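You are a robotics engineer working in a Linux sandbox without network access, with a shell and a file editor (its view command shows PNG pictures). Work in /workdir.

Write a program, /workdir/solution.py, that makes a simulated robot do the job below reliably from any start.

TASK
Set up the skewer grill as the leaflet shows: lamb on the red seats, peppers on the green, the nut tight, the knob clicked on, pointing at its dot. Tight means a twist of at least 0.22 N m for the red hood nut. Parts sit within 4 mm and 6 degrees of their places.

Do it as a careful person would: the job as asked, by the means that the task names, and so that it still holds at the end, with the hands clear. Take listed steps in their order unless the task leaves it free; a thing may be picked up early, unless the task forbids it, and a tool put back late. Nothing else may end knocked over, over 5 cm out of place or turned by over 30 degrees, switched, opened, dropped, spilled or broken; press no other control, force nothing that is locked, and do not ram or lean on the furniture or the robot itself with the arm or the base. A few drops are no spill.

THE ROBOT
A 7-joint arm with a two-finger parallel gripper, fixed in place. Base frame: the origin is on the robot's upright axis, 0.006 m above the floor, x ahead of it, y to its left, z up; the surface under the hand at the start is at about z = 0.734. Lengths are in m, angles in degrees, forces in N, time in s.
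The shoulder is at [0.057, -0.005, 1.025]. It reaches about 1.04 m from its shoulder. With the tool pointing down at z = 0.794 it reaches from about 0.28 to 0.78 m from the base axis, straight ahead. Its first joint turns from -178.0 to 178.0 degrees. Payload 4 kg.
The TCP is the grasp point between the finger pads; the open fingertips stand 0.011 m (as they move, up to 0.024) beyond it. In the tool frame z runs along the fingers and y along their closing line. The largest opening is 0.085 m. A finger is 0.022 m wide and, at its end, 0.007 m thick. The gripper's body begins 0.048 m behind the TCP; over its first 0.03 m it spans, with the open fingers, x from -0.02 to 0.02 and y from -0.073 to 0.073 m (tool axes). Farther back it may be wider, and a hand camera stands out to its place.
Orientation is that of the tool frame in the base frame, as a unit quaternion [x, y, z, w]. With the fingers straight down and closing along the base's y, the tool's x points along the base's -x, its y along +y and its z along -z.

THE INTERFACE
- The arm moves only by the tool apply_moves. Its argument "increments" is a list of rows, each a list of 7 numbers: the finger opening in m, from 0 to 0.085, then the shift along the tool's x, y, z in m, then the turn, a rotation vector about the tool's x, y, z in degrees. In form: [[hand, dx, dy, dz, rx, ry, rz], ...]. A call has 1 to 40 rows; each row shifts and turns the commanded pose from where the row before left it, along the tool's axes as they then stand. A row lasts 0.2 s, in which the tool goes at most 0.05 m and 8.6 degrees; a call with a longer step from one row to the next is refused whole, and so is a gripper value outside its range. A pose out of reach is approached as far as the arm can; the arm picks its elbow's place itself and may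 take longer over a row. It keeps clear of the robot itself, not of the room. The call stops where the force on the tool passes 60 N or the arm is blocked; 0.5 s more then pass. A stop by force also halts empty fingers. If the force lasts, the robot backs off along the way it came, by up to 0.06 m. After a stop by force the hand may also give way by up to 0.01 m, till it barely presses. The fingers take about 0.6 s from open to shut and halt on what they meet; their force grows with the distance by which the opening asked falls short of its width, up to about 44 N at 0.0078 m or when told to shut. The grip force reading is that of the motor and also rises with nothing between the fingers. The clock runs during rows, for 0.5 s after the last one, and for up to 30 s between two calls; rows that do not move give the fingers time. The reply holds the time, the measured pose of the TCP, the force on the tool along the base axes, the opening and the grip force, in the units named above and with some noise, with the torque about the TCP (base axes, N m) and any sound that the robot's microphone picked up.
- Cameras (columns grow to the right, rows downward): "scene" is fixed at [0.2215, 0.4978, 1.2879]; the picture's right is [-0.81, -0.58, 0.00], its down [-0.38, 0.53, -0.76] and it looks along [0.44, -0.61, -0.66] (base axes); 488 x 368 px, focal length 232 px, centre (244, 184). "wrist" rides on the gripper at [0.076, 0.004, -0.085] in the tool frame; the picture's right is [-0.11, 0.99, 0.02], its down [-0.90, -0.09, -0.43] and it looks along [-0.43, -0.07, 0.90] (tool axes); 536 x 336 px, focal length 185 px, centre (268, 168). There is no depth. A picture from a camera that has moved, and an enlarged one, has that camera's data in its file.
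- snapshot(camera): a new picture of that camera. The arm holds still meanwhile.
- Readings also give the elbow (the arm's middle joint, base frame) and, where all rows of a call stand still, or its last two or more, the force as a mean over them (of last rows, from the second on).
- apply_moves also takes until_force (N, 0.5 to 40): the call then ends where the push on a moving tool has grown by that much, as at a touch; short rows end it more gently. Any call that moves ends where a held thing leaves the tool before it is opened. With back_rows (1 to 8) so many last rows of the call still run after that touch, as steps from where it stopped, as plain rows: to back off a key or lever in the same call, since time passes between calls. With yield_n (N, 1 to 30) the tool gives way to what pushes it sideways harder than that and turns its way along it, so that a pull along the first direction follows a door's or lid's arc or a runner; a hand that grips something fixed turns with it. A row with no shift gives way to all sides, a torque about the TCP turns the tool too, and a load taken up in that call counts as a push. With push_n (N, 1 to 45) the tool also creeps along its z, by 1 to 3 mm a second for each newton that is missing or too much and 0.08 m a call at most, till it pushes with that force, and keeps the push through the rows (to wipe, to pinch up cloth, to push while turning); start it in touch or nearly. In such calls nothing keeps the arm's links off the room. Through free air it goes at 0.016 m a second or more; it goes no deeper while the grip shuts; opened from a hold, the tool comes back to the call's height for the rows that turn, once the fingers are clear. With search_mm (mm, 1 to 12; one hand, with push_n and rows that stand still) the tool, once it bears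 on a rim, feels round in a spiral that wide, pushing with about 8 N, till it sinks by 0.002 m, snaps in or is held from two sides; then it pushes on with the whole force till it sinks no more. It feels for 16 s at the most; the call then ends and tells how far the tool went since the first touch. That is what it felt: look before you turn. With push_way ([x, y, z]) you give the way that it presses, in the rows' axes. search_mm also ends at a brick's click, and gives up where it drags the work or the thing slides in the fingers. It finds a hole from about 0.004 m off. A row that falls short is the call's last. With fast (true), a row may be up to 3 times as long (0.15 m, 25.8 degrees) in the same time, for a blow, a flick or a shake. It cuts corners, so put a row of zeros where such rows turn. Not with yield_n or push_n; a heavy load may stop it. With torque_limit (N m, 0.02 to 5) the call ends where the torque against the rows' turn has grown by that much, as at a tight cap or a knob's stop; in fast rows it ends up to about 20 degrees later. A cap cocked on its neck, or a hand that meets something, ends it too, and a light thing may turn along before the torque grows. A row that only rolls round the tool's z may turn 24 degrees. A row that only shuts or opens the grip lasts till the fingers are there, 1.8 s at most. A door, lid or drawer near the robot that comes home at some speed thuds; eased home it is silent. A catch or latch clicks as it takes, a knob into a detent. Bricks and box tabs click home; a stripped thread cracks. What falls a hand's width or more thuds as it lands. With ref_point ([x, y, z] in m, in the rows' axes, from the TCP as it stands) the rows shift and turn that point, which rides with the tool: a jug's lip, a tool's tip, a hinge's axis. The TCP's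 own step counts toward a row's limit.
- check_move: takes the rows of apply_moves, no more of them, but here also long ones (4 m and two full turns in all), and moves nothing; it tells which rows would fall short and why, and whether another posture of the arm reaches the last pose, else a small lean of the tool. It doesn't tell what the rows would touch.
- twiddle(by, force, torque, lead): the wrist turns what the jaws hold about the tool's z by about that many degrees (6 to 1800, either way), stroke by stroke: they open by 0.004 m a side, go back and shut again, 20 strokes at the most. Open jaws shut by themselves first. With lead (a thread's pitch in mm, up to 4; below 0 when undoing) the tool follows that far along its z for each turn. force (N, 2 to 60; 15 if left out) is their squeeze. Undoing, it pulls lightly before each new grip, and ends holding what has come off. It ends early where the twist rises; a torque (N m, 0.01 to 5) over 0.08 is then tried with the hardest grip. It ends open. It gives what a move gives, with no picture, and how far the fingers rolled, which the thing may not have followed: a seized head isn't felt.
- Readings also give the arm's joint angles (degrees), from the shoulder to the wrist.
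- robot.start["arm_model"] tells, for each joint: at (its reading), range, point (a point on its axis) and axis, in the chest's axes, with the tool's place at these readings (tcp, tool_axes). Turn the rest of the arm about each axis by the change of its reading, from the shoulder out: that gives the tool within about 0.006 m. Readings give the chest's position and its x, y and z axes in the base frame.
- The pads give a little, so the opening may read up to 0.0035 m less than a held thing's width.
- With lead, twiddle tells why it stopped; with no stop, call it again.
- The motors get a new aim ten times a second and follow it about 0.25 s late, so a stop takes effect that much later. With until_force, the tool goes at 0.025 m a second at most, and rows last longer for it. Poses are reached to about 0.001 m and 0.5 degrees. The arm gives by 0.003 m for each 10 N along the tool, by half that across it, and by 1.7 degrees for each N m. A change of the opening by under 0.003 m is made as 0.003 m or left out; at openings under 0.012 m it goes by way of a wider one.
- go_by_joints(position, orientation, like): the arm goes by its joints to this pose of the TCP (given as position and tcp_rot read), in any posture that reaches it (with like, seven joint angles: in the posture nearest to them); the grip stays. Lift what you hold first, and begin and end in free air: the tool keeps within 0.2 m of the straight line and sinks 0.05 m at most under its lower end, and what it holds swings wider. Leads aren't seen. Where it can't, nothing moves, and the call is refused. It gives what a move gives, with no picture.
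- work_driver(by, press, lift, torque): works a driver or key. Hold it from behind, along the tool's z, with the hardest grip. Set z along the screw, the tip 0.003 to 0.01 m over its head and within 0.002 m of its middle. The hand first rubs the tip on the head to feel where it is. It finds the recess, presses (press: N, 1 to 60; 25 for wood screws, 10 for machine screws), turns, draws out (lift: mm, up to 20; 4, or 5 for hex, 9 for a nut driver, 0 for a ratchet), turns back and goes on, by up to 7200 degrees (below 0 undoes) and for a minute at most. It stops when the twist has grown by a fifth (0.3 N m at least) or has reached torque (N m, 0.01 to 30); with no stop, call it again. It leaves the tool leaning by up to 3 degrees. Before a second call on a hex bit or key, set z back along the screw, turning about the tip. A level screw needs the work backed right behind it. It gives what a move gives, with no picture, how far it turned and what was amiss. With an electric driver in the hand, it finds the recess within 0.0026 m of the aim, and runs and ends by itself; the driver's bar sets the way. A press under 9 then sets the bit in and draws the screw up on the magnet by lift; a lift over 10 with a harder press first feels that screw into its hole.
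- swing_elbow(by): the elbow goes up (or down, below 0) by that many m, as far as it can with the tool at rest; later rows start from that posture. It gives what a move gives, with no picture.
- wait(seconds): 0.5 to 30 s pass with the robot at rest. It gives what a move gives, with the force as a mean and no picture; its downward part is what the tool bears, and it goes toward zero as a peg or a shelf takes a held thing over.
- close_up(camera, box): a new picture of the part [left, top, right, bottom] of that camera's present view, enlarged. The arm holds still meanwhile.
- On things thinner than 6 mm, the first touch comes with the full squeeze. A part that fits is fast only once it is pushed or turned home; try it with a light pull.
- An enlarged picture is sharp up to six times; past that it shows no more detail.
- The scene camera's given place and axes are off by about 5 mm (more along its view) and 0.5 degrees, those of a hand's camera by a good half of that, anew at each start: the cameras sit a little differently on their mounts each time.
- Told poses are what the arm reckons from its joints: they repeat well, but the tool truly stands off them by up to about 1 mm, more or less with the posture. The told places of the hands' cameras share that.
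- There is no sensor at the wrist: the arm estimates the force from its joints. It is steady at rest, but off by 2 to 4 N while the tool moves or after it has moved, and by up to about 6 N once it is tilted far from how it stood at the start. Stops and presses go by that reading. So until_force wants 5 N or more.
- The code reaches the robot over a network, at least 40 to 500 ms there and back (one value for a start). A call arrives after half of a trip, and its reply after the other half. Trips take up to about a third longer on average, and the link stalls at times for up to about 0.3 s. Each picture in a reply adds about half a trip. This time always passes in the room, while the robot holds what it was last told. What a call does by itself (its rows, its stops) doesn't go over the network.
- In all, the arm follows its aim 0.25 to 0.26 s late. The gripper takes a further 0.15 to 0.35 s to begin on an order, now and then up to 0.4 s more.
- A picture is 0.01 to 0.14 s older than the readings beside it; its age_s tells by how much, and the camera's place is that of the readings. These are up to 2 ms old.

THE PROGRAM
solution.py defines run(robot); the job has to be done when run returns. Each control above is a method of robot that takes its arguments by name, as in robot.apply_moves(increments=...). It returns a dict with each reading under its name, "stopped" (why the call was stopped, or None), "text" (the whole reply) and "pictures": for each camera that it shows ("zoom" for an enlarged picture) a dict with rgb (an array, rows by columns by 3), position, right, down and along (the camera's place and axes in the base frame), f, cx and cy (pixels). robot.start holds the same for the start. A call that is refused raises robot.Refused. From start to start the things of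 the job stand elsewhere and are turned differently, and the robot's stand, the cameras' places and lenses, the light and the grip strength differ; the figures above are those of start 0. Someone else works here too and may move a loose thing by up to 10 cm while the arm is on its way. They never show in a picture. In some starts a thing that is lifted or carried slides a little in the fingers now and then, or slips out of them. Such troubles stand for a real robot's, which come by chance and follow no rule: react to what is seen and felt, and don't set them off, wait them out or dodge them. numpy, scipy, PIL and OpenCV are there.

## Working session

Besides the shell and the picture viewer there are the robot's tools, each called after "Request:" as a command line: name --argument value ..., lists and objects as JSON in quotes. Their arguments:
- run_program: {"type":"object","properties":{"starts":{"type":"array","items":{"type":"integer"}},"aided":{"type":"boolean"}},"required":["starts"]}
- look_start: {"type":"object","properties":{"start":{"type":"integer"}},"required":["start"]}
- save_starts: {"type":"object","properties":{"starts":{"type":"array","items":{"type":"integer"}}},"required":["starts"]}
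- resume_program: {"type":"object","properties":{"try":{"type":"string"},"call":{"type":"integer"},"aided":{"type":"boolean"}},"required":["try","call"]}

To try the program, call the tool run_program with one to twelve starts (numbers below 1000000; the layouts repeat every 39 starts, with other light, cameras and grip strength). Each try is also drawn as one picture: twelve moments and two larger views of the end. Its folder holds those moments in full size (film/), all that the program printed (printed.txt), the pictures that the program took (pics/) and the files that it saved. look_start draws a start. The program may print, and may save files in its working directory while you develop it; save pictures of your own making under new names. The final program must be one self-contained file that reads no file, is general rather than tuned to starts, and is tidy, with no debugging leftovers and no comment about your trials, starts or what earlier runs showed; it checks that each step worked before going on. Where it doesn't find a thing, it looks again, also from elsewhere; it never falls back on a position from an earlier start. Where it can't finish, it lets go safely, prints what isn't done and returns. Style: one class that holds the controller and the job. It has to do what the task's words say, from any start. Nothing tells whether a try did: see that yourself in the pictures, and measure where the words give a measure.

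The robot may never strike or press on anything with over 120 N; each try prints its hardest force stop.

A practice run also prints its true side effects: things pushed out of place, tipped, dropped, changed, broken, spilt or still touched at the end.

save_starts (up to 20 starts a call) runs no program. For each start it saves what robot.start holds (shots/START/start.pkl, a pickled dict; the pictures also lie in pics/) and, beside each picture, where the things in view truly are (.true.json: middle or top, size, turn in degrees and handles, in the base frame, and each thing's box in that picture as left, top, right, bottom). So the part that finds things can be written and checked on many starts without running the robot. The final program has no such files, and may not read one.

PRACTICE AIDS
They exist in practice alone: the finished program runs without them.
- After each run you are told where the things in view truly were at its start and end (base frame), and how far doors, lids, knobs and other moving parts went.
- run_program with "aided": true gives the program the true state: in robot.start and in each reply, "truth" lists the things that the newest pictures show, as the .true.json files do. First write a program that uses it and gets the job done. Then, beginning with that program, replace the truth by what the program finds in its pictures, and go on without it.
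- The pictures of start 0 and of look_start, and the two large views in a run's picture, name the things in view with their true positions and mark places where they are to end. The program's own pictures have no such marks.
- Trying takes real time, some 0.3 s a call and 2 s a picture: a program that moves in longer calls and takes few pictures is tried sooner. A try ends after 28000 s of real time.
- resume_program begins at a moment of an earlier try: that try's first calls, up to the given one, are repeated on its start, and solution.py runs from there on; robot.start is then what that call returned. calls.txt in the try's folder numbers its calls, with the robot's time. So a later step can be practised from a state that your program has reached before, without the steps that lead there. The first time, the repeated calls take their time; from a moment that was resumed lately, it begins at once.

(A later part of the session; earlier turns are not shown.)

```bash
cd /workdir; cat src/00_head.py src/50_arm.py
```

```text
"""Sets up the skewer grill: cups, guard, skewers, hood, then nut and knob.

Every part is found by fitting a model of its shape to several pictures of the
hand camera, which is first calibrated on the grill. Grips and ways are planned
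against a model of the hand and of all that was seen. Each step is checked by
sight or touch, and done again if it failed. Lengths are in metres and angles in
degrees; shapes are given at nominal size and scaled by the measured grill.
"""
import functools
import itertools
from types import SimpleNamespace as Record

import cv2
import numpy as np
from scipy import ndimage
from scipy.spatial.transform import Rotation

MM = 0.001
X, Y, Z = np.eye(3)
GREEN, RED, RED_OR_GREEN, YELLOW, VIVID, CRIMSON, ORANGE, WOOD, PALE, DARK = range(10)
OPEN = 0.085                # the fingers' widest opening
FINGER_ROOM = 0.006         # left on each side of a part before it is gripped
TOUCH = 6                   # N, the force that counts as a touch
TIGHT = 0.4                 # N m, the twist asked for plus the noise of its reading
THREAD_LEAD = 1.25 * MM
NUT_REST = 226.3 * MM * Z   # where the nut lies on its stud, in the grill's frame
NUT_SEAT = 218.8 * MM * Z   # where it bears on the hood
TABLE_HEIGHT = 0.74         # roughly; it serves only to aim the first pictures
SQUARE = 20                 # steps along the side of a square that is searched at once
REGRIP = 12                 # the planner's cost of laying a part down to grip it anew
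PATIENCE = 18               # attempts in a row without progress before the job is given up
LEVERS = np.array([3, 3, 2, 2, 1, 1, 0.5])  # how much each joint moves the hand
NO_PLAN = Record(cost=np.inf)

# Stages of rocking a skewer: its point's shift inwards and upwards (mm), its lean's azimuth (0: outwards) and size.
ROCKING = (2.8, 1.5, 0, 0), (2.2, -3.5, 0, 0), (2, -3.5, 135, 1.9), (2, -3.5, 225, 1.9), (1.2, -3.5, 0, 2)

# Stances of the camera: azimuth from the robot's side, and lean from the upright.
FROM_THE_FRONT = (-65, 30), (180, 5), (65, 30)
FROM_CLOSE_BY = (-60, 32), (0, 15), (60, 32)
FROM_ALL_ROUND = (0, 33), (-100, 36), (180, 22), (100, 36)

# ---------------------------------------------------------------- the robot at work

def carried(part, position, axes):
    """A part that is given in a frame, seen from outside that frame."""
    return changed(part, origin=position + axes @ part.origin, axes=axes @ part.axes)


def moved_along(position, axes, part, moved):
    """A pose after it has moved as a part did."""
    turn = moved.axes @ part.axes.T
    return moved.origin + turn @ (position - part.origin), turn @ axes


def holding(part, grip):
    """A part in the tool frame, as a grip holds it."""
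    width = grip.width * part.scale
    tcp = grip.height * part.scale * Z + grip.tool[:, 2] * (grip.depth * part.scale - fingertip(width))
    return changed(part, origin=-tcp @ grip.tool, axes=grip.tool.T, grip=grip, width=width,
                   narrowest=width - grip.slack)


def laid(held, spot, azimuth, lean):
    """A held part as it would touch a level spot, leaning away from the hand and towards an azimuth."""
    axes = about(Z, azimuth) @ about(Y, lean) @ about(Z, -azimuth_of(held.axes[2]))
    rims = np.array([(-radius, 0, z) for radius, *ends in held.kind.hull for z in ends]) * MM
    height = np.max((held.kind.middle - rims) @ direction(0, lean)) * held.scale
    return placed(held.kind, spot + height * Z, axes, held.scale)


def fingertip_height(position, axes):
    return position[..., 2] + 0.02 * axes[..., 2, 2] - 0.011 * np.abs(axes[..., 2, 0])


def cheapest(plans):
    return min(plans, key=lambda plan: plan.cost)


def ensure(condition, complaint):
    if not condition:
        raise RuntimeError(complaint)


def required(plan, complaint):
    ensure(np.isfinite(plan.cost), complaint)
    return plan


def ring(centre, radius):
    return centre + radius * direction(turns(12))


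def corners(centre, radius):
    return centre + np.column_stack(grid(*[(-radius, radius)] * 3)) * 0.75


class GrillJob:
    """The robot's controller and the job."""

    def __init__(self, robot):
        self.robot = robot
        start = robot.start
        self.arm = upright_arm(start['arm_model'], np.array(start['chest position']))
        self.errors = np.zeros(13)
        self.palette = self.grill = self.table = self.held = self.doubt = None
        self.sounds, self.setbacks, self.regrips = '', 0, 0
        self.read(start)
        self.aim = (self.position, self.axes)
        self.opening = OPEN
        camera = view_of(start['pictures']['wrist'], np.zeros((2, 7, 3)))
        tool = np.array(start['chest axes']).T @ np.array(start['arm_model']['tool_axes']).T
        self.camera = corrected(changed(camera, told_eye=(camera.told_eye - self.position) @ tool,
                                        told_axes=tool.T @ camera.told_axes), self.errors)
        self.body = body_balls(self.camera.eye - 0.04 * self.camera.axes[:, 2])
        self.stand = [cylinder(self.arm.point[0], Z, 0.06, -0.5, 0.2), box(Z - 0.54 * X, np.eye(3), (0.5, 0.5, 1)),
                      box(self.arm.point[0] - 0.35 * Z, np.eye(3), (0.12, 0.2, 0.2))]
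        self.fixed, self.loose, self.unknown, self.flats = [], [], [], []
        self.places, self.failures = [], []
        self.twists = itertools.cycle((0, 0, 0, 25, -25, 12, -15))

    # ------------------------------------------------------------ what is where

    def target(self, place):
        """The part that belongs in a place, as it would sit there."""
        return thing(place.kind, in_room(self.grill, place.origin), self.grill.axes @ about(Z, 180), self.grill.scale)

    def fitted(self, but=None):
        return [self.target(place) for place in self.places if place.done and place is not but]

    def assembly(self):
        """The grill as one shape with the parts that sit snugly on it, and the other things."""
        snug = CUP, GUARD, HOOD
        pieces = [changed(piece, at=piece.at + place.origin) for place in self.places
                  if place.done and place.kind in snug for piece in place.kind.shape]
        kind = changed(GRILL, shape=GRILL.shape + GRILL_DETAILS + pieces, paint=np.zeros((0, 7)))
        return changed(self.grill, kind=kind), [part for part in self.fitted() if part.kind not in snug]

    def things(self, but=None):
        return [part for part in [self.grill] * bool(self.grill) + self.fixed + self.fitted(but) + self.loose
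                if part is not but]

    def solids(self, but=None):
        return self.unknown + self.stand + [solid for part in [self.table] * bool(self.table) + self.things(but)
                                            for solid in solids_of(part)]

    def hand(self):
        """The hand and what it holds as balls in the tool frame."""
        return np.vstack([finger_balls(self.gap), self.body] + ([hull_balls(self.held)] if self.held else []))

    # ------------------------------------------------------------ moving

    def read(self, reply):
        self.reply = reply
        self.joints = np.array(reply['joint angles'])
        turned, shift = arm_error(joint_lines(self.arm, self.joints), self.errors[6:])
        self.position = turned @ reply['position'] + shift
        self.axes = turned @ Rotation.from_quat(reply['tcp_rot']).as_matrix()
        self.gap = reply['finger_gap']
        self.sounds += str(reply.get('heard', ''))
        if reply.get('stopped'):
            self.aim = (self.position, self.axes)
        if self.held and (self.gap < self.held.narrowest or 'left the tool' in str(reply['stopped'])):
            name, self.held, self.doubt = self.held.kind.name, None, self.position
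            raise RuntimeError(f'the {name} slipped out of the fingers')
        return reply

    def rows(self, steps, **options):
        """Runs rows of shift and turn; tells whether they ran to their end."""
        reply = self.read(self.robot.apply_moves(
            increments=[[float(self.opening), *map(float, step)] for step in steps], **options))
        if 'push_n' in options:
            self.aim = (self.position, self.axes)
        return not reply['stopped']

    def move(self, position, axes=None, speed=0.1, **options):
        """A straight move of the tool; tells whether it got there."""
        start, now = self.aim
        axes = now if axes is None else axes
        turn = rotation_vector(now.T @ axes)
        count = int(max(norm(position - start) / (0.2 * speed), norm(turn) / 7.6)) + 1
        steps, reached = [], start
        for i, goal in enumerate(np.linspace(start, position, count + 1)[1:]):
            tool = now @ rotation(turn * i / count)
            shift = np.round((goal - reached) @ tool, 4)  # the robot takes whole tenths of a millimetre
            steps.append(np.append(shift, turn / count))
            reached = reached + tool @ shift
        self.aim = (position, axes)
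        return all(self.rows(steps[first:first + 40], **options) for first in range(0, count, 40))

    def feel_to(self, position, axes=None, slow=0.012):
        """A straight move that is slow at its end and stops at a touch; tells whether it got there."""
        way = position - self.aim[0]
        return ((norm(way) < 1.4 * slow or self.move(position - slow * unit(way), axes, 0.025, until_force=TOUCH))
                and self.move(position, axes, 0.01, until_force=TOUCH))

    def set_fingers(self, opening):
        self.opening = np.clip(opening, 0, OPEN)
        self.rows(np.zeros((1, 6)))

    def posture_clearance(self, joints, balls, solids):
        """The gap of the hand and the forearm to the solids in each posture."""
        positions, axes, elbow, wrist = forward(self.arm, joints)
        forearm = ball_row((0, 0, 0), (0, 0, 0.315), 0.065)
        return np.minimum(clearance(balls, positions, axes, solids),
                          clearance(forearm, wrist, frame(elbow - wrist), solids))

    def ladders(self, joints):
        """Rows of postures that lead from a given one with the tool going up or drawing back."""
        position, axes, _, _ = forward(self.arm, joints)
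        found = [[tuple(joints)]]
        for way, distances in ((Z, (0.06, 0.13, 0.21, 0.3, 0.4)), (-axes[:, 2], (0.07, 0.16, 0.27))):
            ladder = found[0]
            for distance in distances:
                ladder = ladder + [tuple(nudged(self.arm, np.array(ladder[-1]), position + distance * way, axes))]
                found.append(ladder)
        return found

    def route(self, goal):
        """Postures by way of which the arm gets to a goal posture without touching anything."""
        balls, solids = self.hand(), self.solids()

        def gaps_at(joints):
            """The gaps to the room that may hold things, and those to the known things."""
            return np.array([self.posture_clearance(joints, balls, group)
                             for group in (self.unknown, solids[len(self.unknown):])])

        ends = np.array([self.joints, goal])
        end_gaps, end_places = gaps_at(ends)[:, None], forward(self.arm, ends)[0]

        @functools.cache
        def margin(a, b):
            """The least gap on a stretch, leaving out where it widens from that at the route's ends."""
            way = np.linspace(a, b, int(norm(np.subtract(a, b) * LEVERS) / 4) + 4)[1:-1]
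            gaps, away = gaps_at(way), norm(forward(self.arm, way)[0][:, None] - end_places)
            return gaps[gaps < np.min(end_gaps - 0.3 * np.abs(end_gaps) - MM + 0.15 * away, -1)].min(initial=1)

        paths = []
        for out, back in itertools.product(self.ladders(self.joints), self.ladders(goal)):
            tucked = (out[-1][0] + back[-1][0]) / 2, 5, 0, 65, 0, 80, (out[-1][6] + back[-1][6]) / 2
            facing_ahead = [(0, *out[-1][1:]), (0, *back[-1][1:])]
            paths += [out + middle + back[::-1] for middle in ([], [tucked], facing_ahead)]
        paths.sort(key=lambda path: norm(np.diff(path, axis=0) * LEVERS).sum())
        for needed, path in itertools.product((0.028, 0.016, 0.008, 0.003), paths):
            if all(margin(a, b) >= needed for a, b in itertools.pairwise(path)):
                kept = path[:1]
                for via, after in itertools.pairwise(path[1:]):
                    if margin(kept[-1], after) < needed:
                        kept.append(via)
                return np.array(kept[1:])
        raise RuntimeError('the arm has no free way')

    def by_joints(self, joints, position, axes):
        """Asks for a move by the joints; tells whether it was accepted."""
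        turned, shift = arm_error(joint_lines(self.arm, joints), self.errors[6:])
        try:
            reply = self.robot.go_by_joints(position=((position - shift) @ turned).tolist(), like=joints.tolist(),
                                            orientation=Rotation.from_matrix(turned.T @ axes).as_quat().tolist())
        except self.robot.Refused:
            return False
        self.aim = (position, axes)
        ensure(not self.read(reply)['stopped'], 'the arm was stopped on its way')
        return True

    def swing_to(self, joints, position, axes, halvings=3):
        """A move by the joints; it is made in halves where it bulges far from the straight line or is refused."""
        if self.held:
            self.firm_up(self.held)
        half = (self.joints + joints) / 2
        midway, midway_axes, _, _ = forward(self.arm, half)
        bulge, sag = norm(midway - (self.position + position) / 2), min(self.position[2], position[2]) - midway[2]
        if bulge < 0.14 and sag < 0.03 and self.by_joints(joints, position, axes):
            return
        if halvings:
            self.swing_to(half, midway, midway_axes, halvings - 1)
            self.swing_to(joints, position, axes, halvings - 1)
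        else:
            ensure(bulge < 0.01 and self.move(position, axes), 'the arm cannot go the planned way')

    def travel(self, plan):
        """Goes to the first stop of a plan."""
        for via in self.route(plan.joints):
            self.swing_to(via, *forward(self.arm, via)[:2])
        self.swing_to(plan.joints, plan.stops[0], plan.axes)

    def best_posture(self, stops, axes, costs):
        """Of several straight paths through 'stops' (stops x paths), the cheapest and how to begin it."""
        kept = np.argsort(costs)[:min(np.isfinite(costs).sum(), 1500 // len(stops))]
        if not len(kept):
            return NO_PLAN
        joints = np.array([postures(self.arm, stop[kept], axes[kept]) for stop in stops])
        swept = np.nan_to_num(np.abs(np.diff(joints, axis=0, prepend=joints[:1])).max((0, 3)))
        costs = (costs[kept] + strain(self.arm, joints).max(0) + (swept / 45) ** 4
                 + np.nan_to_num(np.abs(joints[0] - self.joints).max(-1)) / 200)
        posture, path = np.unravel_index(np.argsort(costs, axis=None)[:30], costs.shape)
        cheap = np.nan_to_num(joints[:, posture, path]).reshape(-1, 7)
        gaps = self.posture_clearance(cheap, self.body[:1], self.solids())
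        costs = np.where(gaps.reshape(len(stops), -1).min(0) > 0.005, costs[posture, path], np.inf)
        best = costs.argmin()
        index = kept[path[best]]
        return Record(cost=costs[best], index=index, joints=joints[0, posture[best], path[best]],
                      stops=stops[:, index], axes=axes[index])

    # ------------------------------------------------------------ looking

    def close_up(self, corner, extent, size):
        bounds = np.append(corner, np.minimum(corner + extent, size))
        return self.robot.close_up(camera='wrist', box=bounds.tolist())['pictures']['zoom']

    def shoot(self, points, grain):
        """A picture that holds the points, tiled from close-ups so that a pixel spans about 'grain' (mm)."""
        size = np.array(self.camera.rgb.shape[1::-1], float)
        pixels, depth = project(self.camera, (points - self.position) @ self.axes)
        low, high = np.clip(pixels.min(0), 0, size - 1), np.clip(pixels.max(0) + 1, 1, size)
        zoom = np.clip(depth.mean() / self.camera.f / (grain * MM), 1, 6)
        tiles = np.clip(np.ceil((high - low) * zoom / size - 0.25), 1, 2)
        zoom = min(np.min(tiles * size / (high - low)), 6)
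        tiles = np.minimum(tiles, np.floor(zoom + 0.25))
        step = size / max(zoom, tiles.max())
        corner = np.clip((low + high - tiles * step) / 2, 0, np.maximum(size - tiles * step, 0))
        pictures = [[self.close_up(corner + step * (column, row), step, size) for column in range(int(tiles[0]))]
                    for row in range(int(tiles[1]))]
        view = corrected(view_of(pictures[0][0], joint_lines(self.arm, self.joints)), self.errors)
        view.rgb = np.uint8(joined([joined([np.float32(tile['rgb']) for tile in row], 1) for row in pictures], 0) + 0.5)
        view.distance = depth.mean()
        position, axes = self.tool_in(view)
        balls = np.vstack([finger_balls(self.gap), self.body[:3]])
        view.free = outside_balls(view, position + balls[:, :3] @ axes.T, balls[:, 3] + MM)
        self.palette = self.palette or palette_of(view, spread_over(points.mean(0), 0.33, 0.008))
        return changed(view, edges=edge_field(view.rgb, 0.9), colours=classify(view.rgb, self.palette), fields={})

    def tool_in(self, view):
        axes = view.axes @ self.camera.axes.T
        return view.eye - axes @ self.camera.eye, axes

    def settle(self):
        return self.read(self.robot.wait(seconds=0.5))

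    def face(self, target, azimuth, lean, distance, roll=None, sight=(-0.14, 0, 1)):
        """Brings the camera to see a target, as nearly as can be from the given side (0: the robot's)."""
        azimuths, leans, spins, scales = grid(turns(12), np.arange(5, 62, 8), turns(24), (1, 1.25))
        ways, bearing = direction(azimuths + azimuth_of(target), leans), azimuth_of(target)
        axes = frame(-ways, direction(bearing)) @ about(Z, spins) @ frame(np.array(sight), X).T
        positions = target + ways * (distance * scales)[:, None] - axes @ self.camera.eye
        costs = angle_between(ways, direction(bearing + 180 + azimuth, lean)) / 5 + 10 * (scales - 1)
        if roll is not None:
            costs += angle_between(axes[:, :, 1], direction(bearing - 90 + roll)) / 10
        costs[clearance(self.hand(), positions, axes, self.solids()) < 0.028] = np.inf
        self.travel(required(self.best_posture(positions[None], axes, costs), 'there is no place to look from'))
        self.settle()

    def look(self, points, grain, *stance, **options):
        self.face(points.mean(0), *stance, **options)
        return self.shoot(points, grain)
```

```bash
cd /workdir; cat src/70_job.py
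```

```text
    # ------------------------------------------------------------ taking and setting down

    def still_there(self, view, part):
        others = self.things(part)
        return (norm(middle_of(part) - self.position) > 0.16 or trace(view, part, others)[3].mean() < 0.6
                or edge_score([view], part, others) > 0.2 or refine([view], part, others).score > 0.42)

    def sight_again(self, plan):
        """A plan's loose part as it is seen from close by, provided that nothing has moved there."""
        part = plan.part
        others, view = self.things(part), self.shoot(corners(middle_of(part), 0.1), 0.45)
        seen = refine(part.views + [view], part, others, leeway(part.kind, 1.5))
        score, alone = edge_score([view], seen, others), refine([view], seen, others)
        self.note('pregrasp', seen.score, score, (middle_of(seen) - middle_of(part)) / MM)
        shifted = alone.score > score + 0.25 + 0.03 * self.setbacks and apparent_shift(view, seen, alone) > 2 * MM
        if score < 0.3 or shifted:
            self.failures.append((plan.stops[1], plan.axes))
            raise RuntimeError(f'the {part.kind.name} is not where it was')
        ensure(all(self.still_there(view, other) for other in self.loose if other is not part),
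               f'things near the {part.kind.name} are not where they were')
        return seen

    def firm_up(self, hold):
        """Shuts the fingers step by step while they barely squeeze."""
        while self.reply['finger_force'] < 10 and self.opening > hold.narrowest - 3 * MM:
            self.set_fingers(self.opening - 3.1 * MM)

    def close_on(self, hold):
        """Shuts the fingers as hard as a part bears; tells whether they met it."""
        self.set_fingers(hold.width - hold.kind.squeeze)
        self.firm_up(hold)
        return hold.narrowest < self.gap < hold.width + 2.5 * MM

    def grasp(self, plan, position, axes):
        """Goes in from a plan's stand-off and grips its part; backs out where that fails."""
        self.move(position - 0.045 * axes[:, 2], axes)
        for _ in range(2):  # the force reading may jump without a touch
            if norm(self.position - position) > 8 * MM and not self.feel_to(position):
                self.move(self.position - MM * axes[:, 2], axes)
        if norm(self.position - position) > 8 * MM or not self.close_on(plan.hold):
            self.failures.append((position, axes))
            self.set_fingers(plan.hold.width + 2 * FINGER_ROOM)
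            self.move(plan.stops[0])
            raise RuntimeError(f'the {plan.part.kind.name} was not gripped')

    def approach(self, plan):
        """Goes to a plan's stand-off and opens the fingers for its grip."""
        self.travel(plan)
        self.set_fingers(plan.hold.width + 2 * FINGER_ROOM)
        self.doubt = middle_of(plan.part)

    def take(self, plan):
        """Goes to a part, makes sure where it lies, grips and lifts it."""
        part, hold = plan.part, plan.hold
        self.approach(plan)
        seen = self.sight_again(plan)
        position, axes = moved_along(plan.stops[1], plan.axes, part, seen)
        self.grasp(plan, position, axes)
        self.forget(part)
        self.held = changed(hold, origin=hold.origin + (position - self.position) @ self.axes * (X + Z))
        lifted = self.aim[0] + plan.stops[2] - plan.stops[1]
        if not self.move(lifted, speed=0.025, until_force=12):
            self.move(position, speed=0.025, until_force=2 * TOUCH + 12)
            self.let_go()
            raise RuntimeError(f'the {part.kind.name} is caught')
        view = self.check_hold()
        if part.kind in SKEWERS and hold.grip.final:  # its point may have stayed down
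            self.held = min(self.held, sight_point([view], self.held), key=lambda held: self.axes[2] @ held.origin)

    def hand_view(self):
        """A picture of the held part, with the camera given in the tool frame."""
        self.settle()
        balls = hull_balls(carried(self.held, self.position, self.axes))
        view = self.shoot(np.vstack([corners(ball[:3], ball[3] + 0.02) for ball in balls]), 0.3)
        return changed(view, eye=self.camera.eye, axes=self.camera.axes)

    def check_hold(self):
        """Looks how the held part sits in the fingers."""
        self.firm_up(self.held)
        view = self.hand_view()
        before = self.held  # self.note(
        self.held = sight_hold(view, self.held)
        self.note('hold', self.held.score, (self.held.origin - before.origin) / MM, rotation_vector(self.held.axes @ before.axes.T))
        return view

    def check_point(self, hover):
        """Looks where a held skewer's point is, against a bare background near the hovering pose."""
        offsets = spread_over(np.zeros(3), 0.24, 0.04, (0, 0.05, 0.1))
        positions, axes = hover.stops[0] + offsets, np.tile(hover.axes, (len(offsets), 1, 1))
        point = self.held.origin
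        sight = ball_row(self.camera.eye, point + 0.35 * unit(point - self.camera.eye), 0.01)
        clutter = [solid for part in self.things() for solid in solids_of(part)]
        costs = 10 * norm(offsets) + 5 * ramp(clearance(sight, positions, axes, clutter), 0.02, 0)
        costs[clearance(self.hand(), positions, axes, self.solids()) < 0.02] = np.inf
        self.travel(required(self.best_posture(positions[None], axes, costs), 'there is no room to look at the skewer'))
        views, before = [self.check_hold()], self.held
        self.held = sight_point(views, before)
        if self.held.score < 0.55:
            self.move(self.aim[0] + 0.015 * Z)
            views.append(self.hand_view())
            self.held = sight_point(views, before)
        self.held = sight_point(views, sight_hold(views[-1], self.held))
        self.note('point', self.held.score, (self.held.origin - before.origin) @ before.axes / MM)
        if self.held.score < 0.25:
            self.held = before
            raise RuntimeError("the skewer's point is out of sight")

    def let_go(self):
        """Opens the fingers and draws the hand back."""
        self.held = None
        self.doubt = self.position
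        self.set_fingers(self.gap + 9 * MM)
        self.move(self.aim[0] - 0.055 * self.aim[1][:, 2], speed=0.06)
        self.settle()

    def park(self):
        """Lays the held part down on a free spot and looks how it came to rest."""
        plan = required(self.plan_park(), f'there is no room to lay the {self.held.kind.name} down')
        self.travel(plan)
        self.feel_to(plan.stops[1] - 3 * MM * Z, slow=0.025)
        self.let_go()
        self.search(middle_of(plan.part), 0.1)

    # ------------------------------------------------------------ fitting parts to the grill

    def grill_near(self, point):
        """The grill as a picture from here shows it about a point, and that picture."""
        view = self.shoot(corners(point, 0.09), 0.5)
        grill, others = self.assembly()
        others += [carried(self.held, *self.tool_in(view))] if self.held else []
        if trace(view, grill, others)[3].sum() < 80:
            return self.grill, view
        seen = refine([view], grill, others, (1, 1, 0, 0, 0, 0.2))
        self.note('grill', seen.score, trace(view, grill, others)[3].sum(), (seen.origin - grill.origin) / MM)
        if seen.score < 0.25 or norm(seen.origin - grill.origin) > 4 * MM:
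            raise RuntimeError('the grill is not where it was')
        return seen, view

    def height_over(self, target):
        return (carried(self.held, self.position, self.axes).origin - target.origin)[2]

    def line_up(self, place):
        """Brings the held part upright and right over its place, by sight; gives the tool's goal."""
        excuse = f'the {place.kind.name} cannot be fitted as it is held'
        if place.kind in SKEWERS:
            self.check_point(required(self.plan_fit(self.held, place), excuse))
        self.travel(required(self.plan_fit(self.held, place), excuse))
        self.check_hold()
        target = self.target(place)
        target.origin = in_room(self.grill_near(target.origin)[0], place.origin)
        axes = swing(self.aim[1] @ self.held.axes[:, 2], Z) @ self.aim[1]
        if not place.kind.round:
            axes = target.axes @ self.held.axes.T
        rise = (place.kind.entry * target.scale + 6) * MM
        if not self.feel_to(target.origin + rise * Z - axes @ self.held.origin, axes):
            raise RuntimeError(f'the {place.kind.name} met something over its place')
        self.settle()
        return self.aim[0] + target.origin - carried(self.held, self.position, self.axes).origin, axes

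    def press_down(self, force, **options):
        self.rows(np.zeros((6, 6)), push_n=force, push_way=(-self.axes[2]).tolist(), **options)

    def clicked(self):
        return 'snap' in self.sounds or 'click' in self.sounds

    def insert(self, place):
        """Lowers the held part into its place; tells whether it went home, and else lifts it again."""
        position, axes = self.line_up(place)
        target, above = self.target(place), self.aim[0]
        self.sounds = ''
        if self.feel_to(position + max(place.kind.entry * target.scale - 6, 0) * MM * Z, slow=0.02):
            self.feel_to(position - 7 * MM * Z, slow=0.014)
        self.note('height', self.height_over(target) / MM)
        if place.kind is NUT or (self.height_over(target) > 5 * MM and place.kind not in SKEWERS):
            self.press_down(10, search_mm=4)
            self.feel_to(self.position - (self.height_over(target) + 7 * MM) * Z, axes)
            self.note('searched', self.height_over(target) / MM)
        height = self.height_over(target)
        home = -6 * MM < height < 5 * MM
        place.fast = home and place.kind is KNOB and self.clicked()
        if not home:
            self.failures.append((position, axes))
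            self.move(self.position * (X + Y) + (above[2] + 0.01) * Z, axes, 0.04)
            ensure(height > 0, f'the {place.kind.name} missed its place')
        return home

    def rock(self, place):
        """Rocks a seated skewer, so that it will lean but little in its socket and its middle stays over its seat.

        Its point shoves the cup inwards, is pressed down, and is levered towards the socket's middle
        by leaning inwards; then the skewer is leant outwards against the socket's lip.
        """
        start, out = self.aim, azimuth_of(self.grill.axes @ place.origin)
        skewer = carried(self.held, *start)
        self.note('rock', self.target(place).origin, direction(out))
        for inwards, rise, azimuth, lean in ROCKING:
            moved = changed(skewer, origin=skewer.origin + (rise * Z - inwards * direction(out)) * MM,
                            axes=swing(Z, direction(out + azimuth, lean)) @ skewer.axes)
            self.move(*moved_along(*start, skewer, moved), speed=0.012, until_force=3 * TOUCH)
            self.note('rock', self.target(place).origin, direction(out))

    def confirm(self, place):
        """Lets go of a part and looks that it sits in its place."""
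        self.sounds = ''
        self.let_go()
        place.done = True
        view = self.shoot(corners(middle_of(self.target(place)), 0.04 + place.kind.size), 0.4)
        ensure(self.sits(place, [view]) and 'thud' not in self.sounds,
               f'the {place.kind.name} does not seem to sit in its place')

    def quarter_turn(self, plan, position, place):
        """One stroke on the nut; tells whether the twist of a tight nut ended it. A nut that tips is lifted off."""
        self.move(position, plan.axes @ about(Z, -45))
        if not self.close_on(plan.hold):
            if self.gap > plan.hold.narrowest and self.feel_to(plan.stops[0]):
                self.held, place.done, place.origin = plan.hold, False, NUT_REST
                self.check_hold()
            raise RuntimeError('the nut is not square between the fingers')
        self.move(position - THREAD_LEAD / 4 * Z, plan.axes @ about(Z, 45), torque_limit=TIGHT)
        return 'torque' in str(self.reply['stopped'])

    def tighten(self, place):
        """Screws the nut down its stud from straight above, until the twist has ended three strokes in a row."""
        plan = required(self.plan_pick(self.target(place), SCREWING_GRIP, place), 'the nut cannot be reached')
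        self.approach(plan)
        ensure(self.sits(place, [self.shoot(corners(plan.stops[1], 0.05), 0.3)]), 'the nut is not on its stud')
        ensure(self.feel_to(plan.stops[1]), 'the fingers met something over the nut')
        offset, ends = plan.stops[1] - plan.part.origin, [False]
        while not all(ends[-3:]):
            ensure(len(ends) < 45, 'the nut did not come tight')
            position = self.target(place).origin + offset
            ends.append(self.quarter_turn(plan, position, place))
            offset = offset + (self.position - position) * (X + Y) / 3  # the grip draws the hand towards the stud
            place.origin = np.maximum(place.origin - THREAD_LEAD / 4 * Z, NUT_SEAT)
            self.set_fingers(self.gap + 9 * MM)
        place.origin = NUT_SEAT
        self.confirm(place)
        place.fast = True

    def sight_knob(self, place):
        """The knob on its shaft as it is seen from three sides, and the turn that would bring it to its dot."""
        target = self.target(place)
        views = self.pictures_of(corners(middle_of(target), 0.04), 0.2, 0.22, FROM_CLOSE_BY)
        knob = sight_pointer(views, target, self.things(place))
        self.note('pointer', knob.score, (knob.origin - target.origin) / MM, rotation_vector(target.axes @ knob.axes.T)[2])
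        self.doubt = target.origin
        ensure(knob.score > 0.3, 'the knob is not on its shaft')
        return knob, rotation_vector(target.axes @ knob.axes.T)[2]

    def reach_for(self, knob, grips, place):
        plan = required(cheapest(self.plan_pick(knob, grip, place) for grip in grips if grip.final),
                        'the knob cannot be reached')
        self.approach(plan)
        return plan

    def press_home(self, knob, place):
        """Presses on the knob's top with shut fingers, harder and harder until it clicks."""
        plan = self.reach_for(knob, PRESSES, place)
        self.set_fingers(0)
        self.sounds = ''
        self.move(plan.stops[1] + 8 * MM * Z, speed=0.05)
        self.feel_to(plan.stops[1] - 6 * MM * Z)
        self.note('top', (self.position - plan.stops[1]) / MM, plan.cost, plan.hold.axes[:, 2])
        for force in (14, 22, 32, 45):
            if not self.clicked():
                self.press_down(force)
        place.fast = self.clicked()
        self.move(self.aim[0] + 8 * MM * Z, speed=0.02)
        self.let_go()
        if not place.fast:
            self.failures.append((plan.stops[1], plan.axes))
            raise RuntimeError('the knob did not click on')

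    def click_on(self, place):
        """Turns the knob on its shaft towards its dot; once it is seen to point there, presses it home."""
        knob, turn = self.sight_knob(place)
        if abs(turn) < min(2 + self.setbacks / 4, 4.5):
            self.press_home(knob, place)
            return
        plan = self.reach_for(knob, KNOB.grips, place)
        self.grasp(plan, plan.stops[1], plan.axes)
        self.move(*moved_along(*self.aim, knob, changed(knob, axes=about(Z, np.clip(turn, -15, 15)) @ knob.axes)))
        self.let_go()

    # ------------------------------------------------------------ the job

    def open_places(self):
        return [place for place in self.places if not place.done or (place.kind in (NUT, KNOB) and not place.fast)]

    def next_step(self):
        return min([place.step for place in self.open_places()], default=np.inf)

    def step(self):
        """Fits one more part, in the leaflet's order, or brings one nearer to that."""
        places = [place for place in self.open_places() if place.step == self.next_step()]
        if places[0].done:
            (self.tighten if places[0].kind is NUT else self.click_on)(places[0])
            return
        plan = self.plan_step(places)
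        if np.isinf(plan.cost):
            self.loose = [part for part in self.loose if all(part.kind is not place.kind for place in places)]
            raise RuntimeError(f'no {places[0].kind.name} can be gripped')
        self.note('PLAN', plan.part.kind.name, plan.part.origin, plan.cost, plan.place and plan.place.origin, plan.hold.axes[:, 2])
        self.take(plan)
        if not plan.place:
            self.regrips += 1
            self.park()
            return
        ensure(any(self.insert(plan.place) for _ in range(3)), f'the {plan.part.kind.name} did not go home')
        if plan.part.kind in SKEWERS:
            self.rock(plan.place)
        self.confirm(plan.place)
        if len(places) == 1 and plan.part.kind in SKEWERS:
            self.inspect()

    def free_hand(self):
        """Lays down what the hand holds, or takes it back from what it is at."""
        if self.held:
            self.park()
        elif clearance(finger_balls(self.gap), self.position[None], self.axes[None], self.solids())[0] < 5 * MM:
            self.let_go()

    def recover(self):
        """Frees the hand and looks anew at what may have changed."""
        doubt = self.doubt
        self.free_hand()
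        self.inspect()
        if doubt is not None:
            self.search(doubt, 0.17)
        if self.anything_missing():
            self.search_table()
        if self.setbacks >= 3:
            self.search_closely()
        self.doubt = None

    def work(self):
        """Goes through the steps; after a mishap it takes stock and goes on, as long as that gets it further."""
        upset, least = False, np.inf
        while self.setbacks < PATIENCE and (not self.places or self.open_places() or upset):
            try:
                self.save()
                if not self.places:
                    self.survey()
                    self.note(' '.join('%s:%.2f/%.0f'%(p.kind.name[:3],p.score,angle_between(p.axes[:,2],Z)) for p in self.things()), self.grill.scale)
                    upset = False
                elif upset:
                    self.recover()
                    upset = False
                else:
                    self.step()
            except (RuntimeError, self.robot.Refused) as mishap:
                print(f'Mishap: {mishap}.')
                self.note('MISHAP', mishap)
                upset = True
            left = len(self.open_places()) if self.places else np.inf
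            self.setbacks += 1
            if left < least:
                least, self.setbacks, self.regrips = left, 0, 0

    def leave(self):
        """Sets down what the hand may still hold, looks the work over and takes the hand clear of it."""
        try:
            self.free_hand()
            if self.places:
                self.look_over()
                self.face(middle_of(self.grill), 0, 30, 0.5)
        except (RuntimeError, self.robot.Refused):
            if self.held:
                self.held = None
                self.feel_to(self.position * (X + Y) + self.grill.origin * Z)
                self.let_go()
            self.move(self.position + 0.1 * Z, until_force=2 * TOUCH)

    def run(self):
        self.work()
        self.leave()
        undone = [place.kind.name for place in self.open_places()] if self.places else ['everything']
        print('Not done: ' + ', '.join(undone) if undone else 'The grill is set up.')


def run(robot):
    GrillJob(robot).run()
```

```bash
cd /workdir; cat lg; cat dev/rv.py; sed -n 1,3p runs/048_start84/texts.txt | cut -c1-400; ./lg -a 651 730 048_start84 | cut -c1-200 | head -100
```

```text
#!/usr/bin/env python3
# compact log: ./lg RUN... (anomalies only) or ./lg -a FROM TO RUN
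import sys,re
a=sys.argv[1:]; rng=None
if a[0]=='-a': rng=int(a[1]),int(a[2]); a=a[3:]
for r in a:
    out=[]; n=0; last=''; seq=''; ref=0
    def flush():
        global seq
        if seq: out.append('  ok:'+seq); seq=''
    for l in open('/workdir/runs/%s/log.txt'%r):
        m=re.match(r'(\d+/\d+) #(\d+) (.*)',l)
        if m: last=m[1]; n=int(m[2]); l='#%d %s'%(n,m[3])
        l=re.sub(r' +',' ',l.strip()).replace('[ ','[').replace(' ]',']').replace('array','').replace(' skewer','')
        if re.match(r'[~^ ]*$|Traceback',l) or 'state saved' in l: continue
        if rng:
            if rng[0]<=n<=rng[1]: out.append(l[:210])
            continue
        w=l.split(); v=[float(x) for x in re.findall(r'-?\d+\.\d*(?:e-?\d+)?',l)]; k=w[1] if len(w)>1 else ''
        if w[0]=='REFUSED': ref+=1; continue
        l=re.sub(r"(, )?'stops so far': '[^']*'(, )?",'',l); l=l.replace('; the commanded pose is now the measured one','').replace('it sank and bears again, or is held from two sides','sank').replace('the tool went since the first touch','went').replace('apply_moves ','').replace("'stopped': 'stopped in ","'")
        if '{}' in l or "{'stopped': 'touch'}" in l: continue
        if k=='found' and v[3]>.48: seq+=' +'+w[2][0]; continue
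        if w[0]=='call' and ("{'stopped': 'touch'}" in l or ('twiddle' in l and ('stopped' not in l or 'torque asked' in l)) or "'snap'" in l): continue
        if k=='PLAN': seq+=' %s%s@%d'%(w[2][:3],'*'*('None' in l),n); continue
        if k=='pregrasp' and v[1]>.38 and max(map(abs,v[2:]))<2.5: continue
        if k=='hold' and v[0]>.45 and max(map(abs,v[1:4]))<4.5 and max(map(abs,v[4:]))<3: continue
        if k=='point' and v[0]>.5 and max(map(abs,v[1:]))<14: continue
        if k=='grill' and v[0]>.35 and max(map(abs,v[1:]))<1.8: continue
        if k=='height' and abs(v[0])<3.2: continue
        if k=='sits' and ((v[0]>.45 and sum(x*x for x in v[1:4])<8 and v[4]<4.8) or v[0]<.27): continue
        if k=='inspect' and v[0]>.42 and max(map(abs,v[1:]))<1.5: continue
        if k=='after': continue
        if k=='rolled': seq+=' r%.0f'%v[0]; continue
        if k.startswith('gri:'): l='#%d %d parts '%(n,len(w)-5)+' '.join(x for x in w[1:-1] if float(x[4:8])<.5)
        flush(); out.append(l[:190])
    flush(); print('==',r,last,'refused',ref)
    if len(out)>45: out=out[:30]+['...']+out[-14:]
    print('\n'.join(out))
# helpers to look at the views/states of a run
import sys; sys.path.insert(0,'/workdir')
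exec(open('/workdir/main.py').read()); exec(open('/workdir/dev/trace.py').read())
import glob
def states(run): return sorted(glob.glob('/workdir/runs/%s/state*.pkl'%run))
def job(run,i=0):
    f=states(run)[i] if isinstance(i,int) else '/workdir/runs/%s/state%s.pkl'%(run,i)
    j=GrillJob.__new__(GrillJob); vars(j).update(Up(f).load()); j.note=print; vars(j).setdefault('stand',[cylinder(j.arm.point[0], Z, 0.06, -0.5, 0.2), box(Z - 0.54 * X, np.eye(3), (0.5, 0.5, 1)),box(j.arm.point[0] - 0.35 * Z, np.eye(3), (0.12, 0.2, 0.2))]); j.twists=itertools.cycle((0,35,-35)); return j
def views(run,j=None,n=None):
    vs=[read_view(f) for f in sorted(glob.glob('/workdir/runs/%s/view*.pkl'%run))[:n]]
    return [corrected(v,j.errors) for v in vs] if j else vs
def drawn(v,parts,z=1,others=()):
    im=np.uint8(np.clip(v.rgb,0,255))[...,::-1]; im=cv2.resize(im,None,fx=z,fy=z,interpolation=cv2.INTER_AREA if z<1 else cv2.INTER_CUBIC).copy()
    for part in parts:
        _,u,_,seen=trace(v,part,[o for o in others if o is not part])
        for x,y in np.rint((u[seen]+.5)*z-.5).astype(int):
            if 0<=x<im.shape[1] and 0<=y<im.shape[0]: im[y,x]=(255,255,0)
    return im
def sheet(ims,cols,name):
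    h=max(i.shape[0] for i in ims); w=max(i.shape[1] for i in ims); rows=-(-len(ims)//cols); S=np.zeros((rows*h,cols*w,3),np.uint8)
    for k,i in enumerate(ims): S[k//cols*h:k//cols*h+i.shape[0],k%cols*w:k%cols*w+i.shape[1]]=i
    cv2.imwrite('/workdir/v/%s.png'%name,S)
def save(j,f): Pk(open(f,'wb')).dump({k:v for k,v in vars(j).items() if k not in('robot','twists','note')})
def redetect(run):
    j=job(run,int(states(run)[0].endswith('0000.pkl'))); j.places=[]; vs=views(run,j,7); j.loose=[]; t=time.time(); j.detect(vs[1:],in_room(j.table,(-0.23,0,0)),0.6)
    print(run,'%.0fs'%(time.time()-t),' '.join('%s:%.2f/%.0f'%(p.kind.name[:3],p.score,angle_between(p.axes[:,2],Z)) for p in j.loose)); return j,vs
def fits(run,ns,name='a',cols=3,h=420):
    ims=[]
    for n in ns:
        fs=sorted(glob.glob('/workdir/runs/%s/fit%04d_*.pkl'%(run,n))); vs,p0,others,a,k,p=Up(fs[-1]).load(); v=vs[-1]
        im=drawn(v,[p],min(h/v.rgb.shape[0],536/v.rgb.shape[1]),others); cv2.putText(im,str(n),(4,16),0,.5,(0,255,255)); ims.append(im)
    sheet(ims,cols,name)
def relative(part,position,axes): return carried(part,-position@axes,axes.T)
# 1 go_by_joints {'position': [0.46048322608516057, 0.09588944079422983, 1.2384750009999337]} 
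 time_s: 8.6
position: [0.4608, 0.096, 1.238]
== 048_start84 2027/1444 refused 0
#651 inspect 0.52 [0.504 -0.219 -0.] -0.17
#651 sits guard 0.65 [1.2 -0.8 0.5] 0.08
#651 sits pepper 0.63 [0.7 0.1 1.6] 2.06
#651 sits lamb 0.55 [0.1 0.1 1.1] 2.14
#651 sits pepper 0.64 [-0. 0.4 1.7] 2.73
#651 sits lamb 0.64 [-0.1 0.1 1.8] 2.92
#651 sits pepper 0.63 [0.7 -0.1 1.8] 3.83
#651 sits lamb 0.61 [-0.1 -0.3 1.6] 1.75
#651 PLAN hood [0.425 -0.035 0.751] -10.23 [0. 0. 0.19] [-0. 0. -1.]
#657 pregrasp 0.55 0.52 [0.055 0.129 0.234]
#667 hold 0.62 [-0.079 -0.341 -0.825] [0.09 0.253 0.]
#675 hold 0.64 [-0.057 0.033 -0.087] [0.009 0.211 0.]
call 682 apply_moves {'stopped': 'touch'} F [-1.8, -2.2, -1.0]
#682 height 0.44
#689 sits hood 0.67 [-0.357 -0.316 0.576] 0.25
#689 PLAN nut [0.488 0.498 0.75] -9.53 [0. 0. 0.226] [-0. 0. -1.]
#696 pregrasp 0.65 0.6 [-0.265 -0.087 0.76]
#703 hold 0.68 [-0.989 -0.206 0.418] [0.522 -0.301 0.002]
#707 hold 0.6 [-0.427 -0.01 0.552] [0.336 -0.33 -0.]
#708 grill 0.54 287 [-0.479 -0.443 0.]
call 712 apply_moves {'stopped': 'touch'} F [-0.1, -0.3, -0.1]
#712 height -1.39
call 713 apply_moves {'stopped': 'stopped in row 6: it sank and bears again, or is held from two sides; the commanded pose is now the measured one', 'the tool went since the first touch': [-0.0002, -0
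call 714 apply_moves {'stopped': 'touch'} F [-0.3, 2.6, -1.9]
#714 searched -1.4
#718 sits nut 0.65 [0.204 -0.995 0.277] 1.53
#721 sits nut 0.68 [0.33 -0.984 0.556] 2.43
call 818 apply_moves {'stopped': 'stopped in row 3: the torque grew by the amount asked; the commanded pose is now the measured one'} F [-1.3, 0.8, -0.1]
call 822 apply_moves {'stopped': 'stopped in row 3: the torque grew by the amount asked; the commanded pose is now the measured one'} F [-0.9, -1.6, 1.7]
call 826 apply_moves {'stopped': 'stopped in row 3: the torque grew by the amount asked; the commanded pose is now the measured one'} F [0.5, -1.2, -0.2]
```

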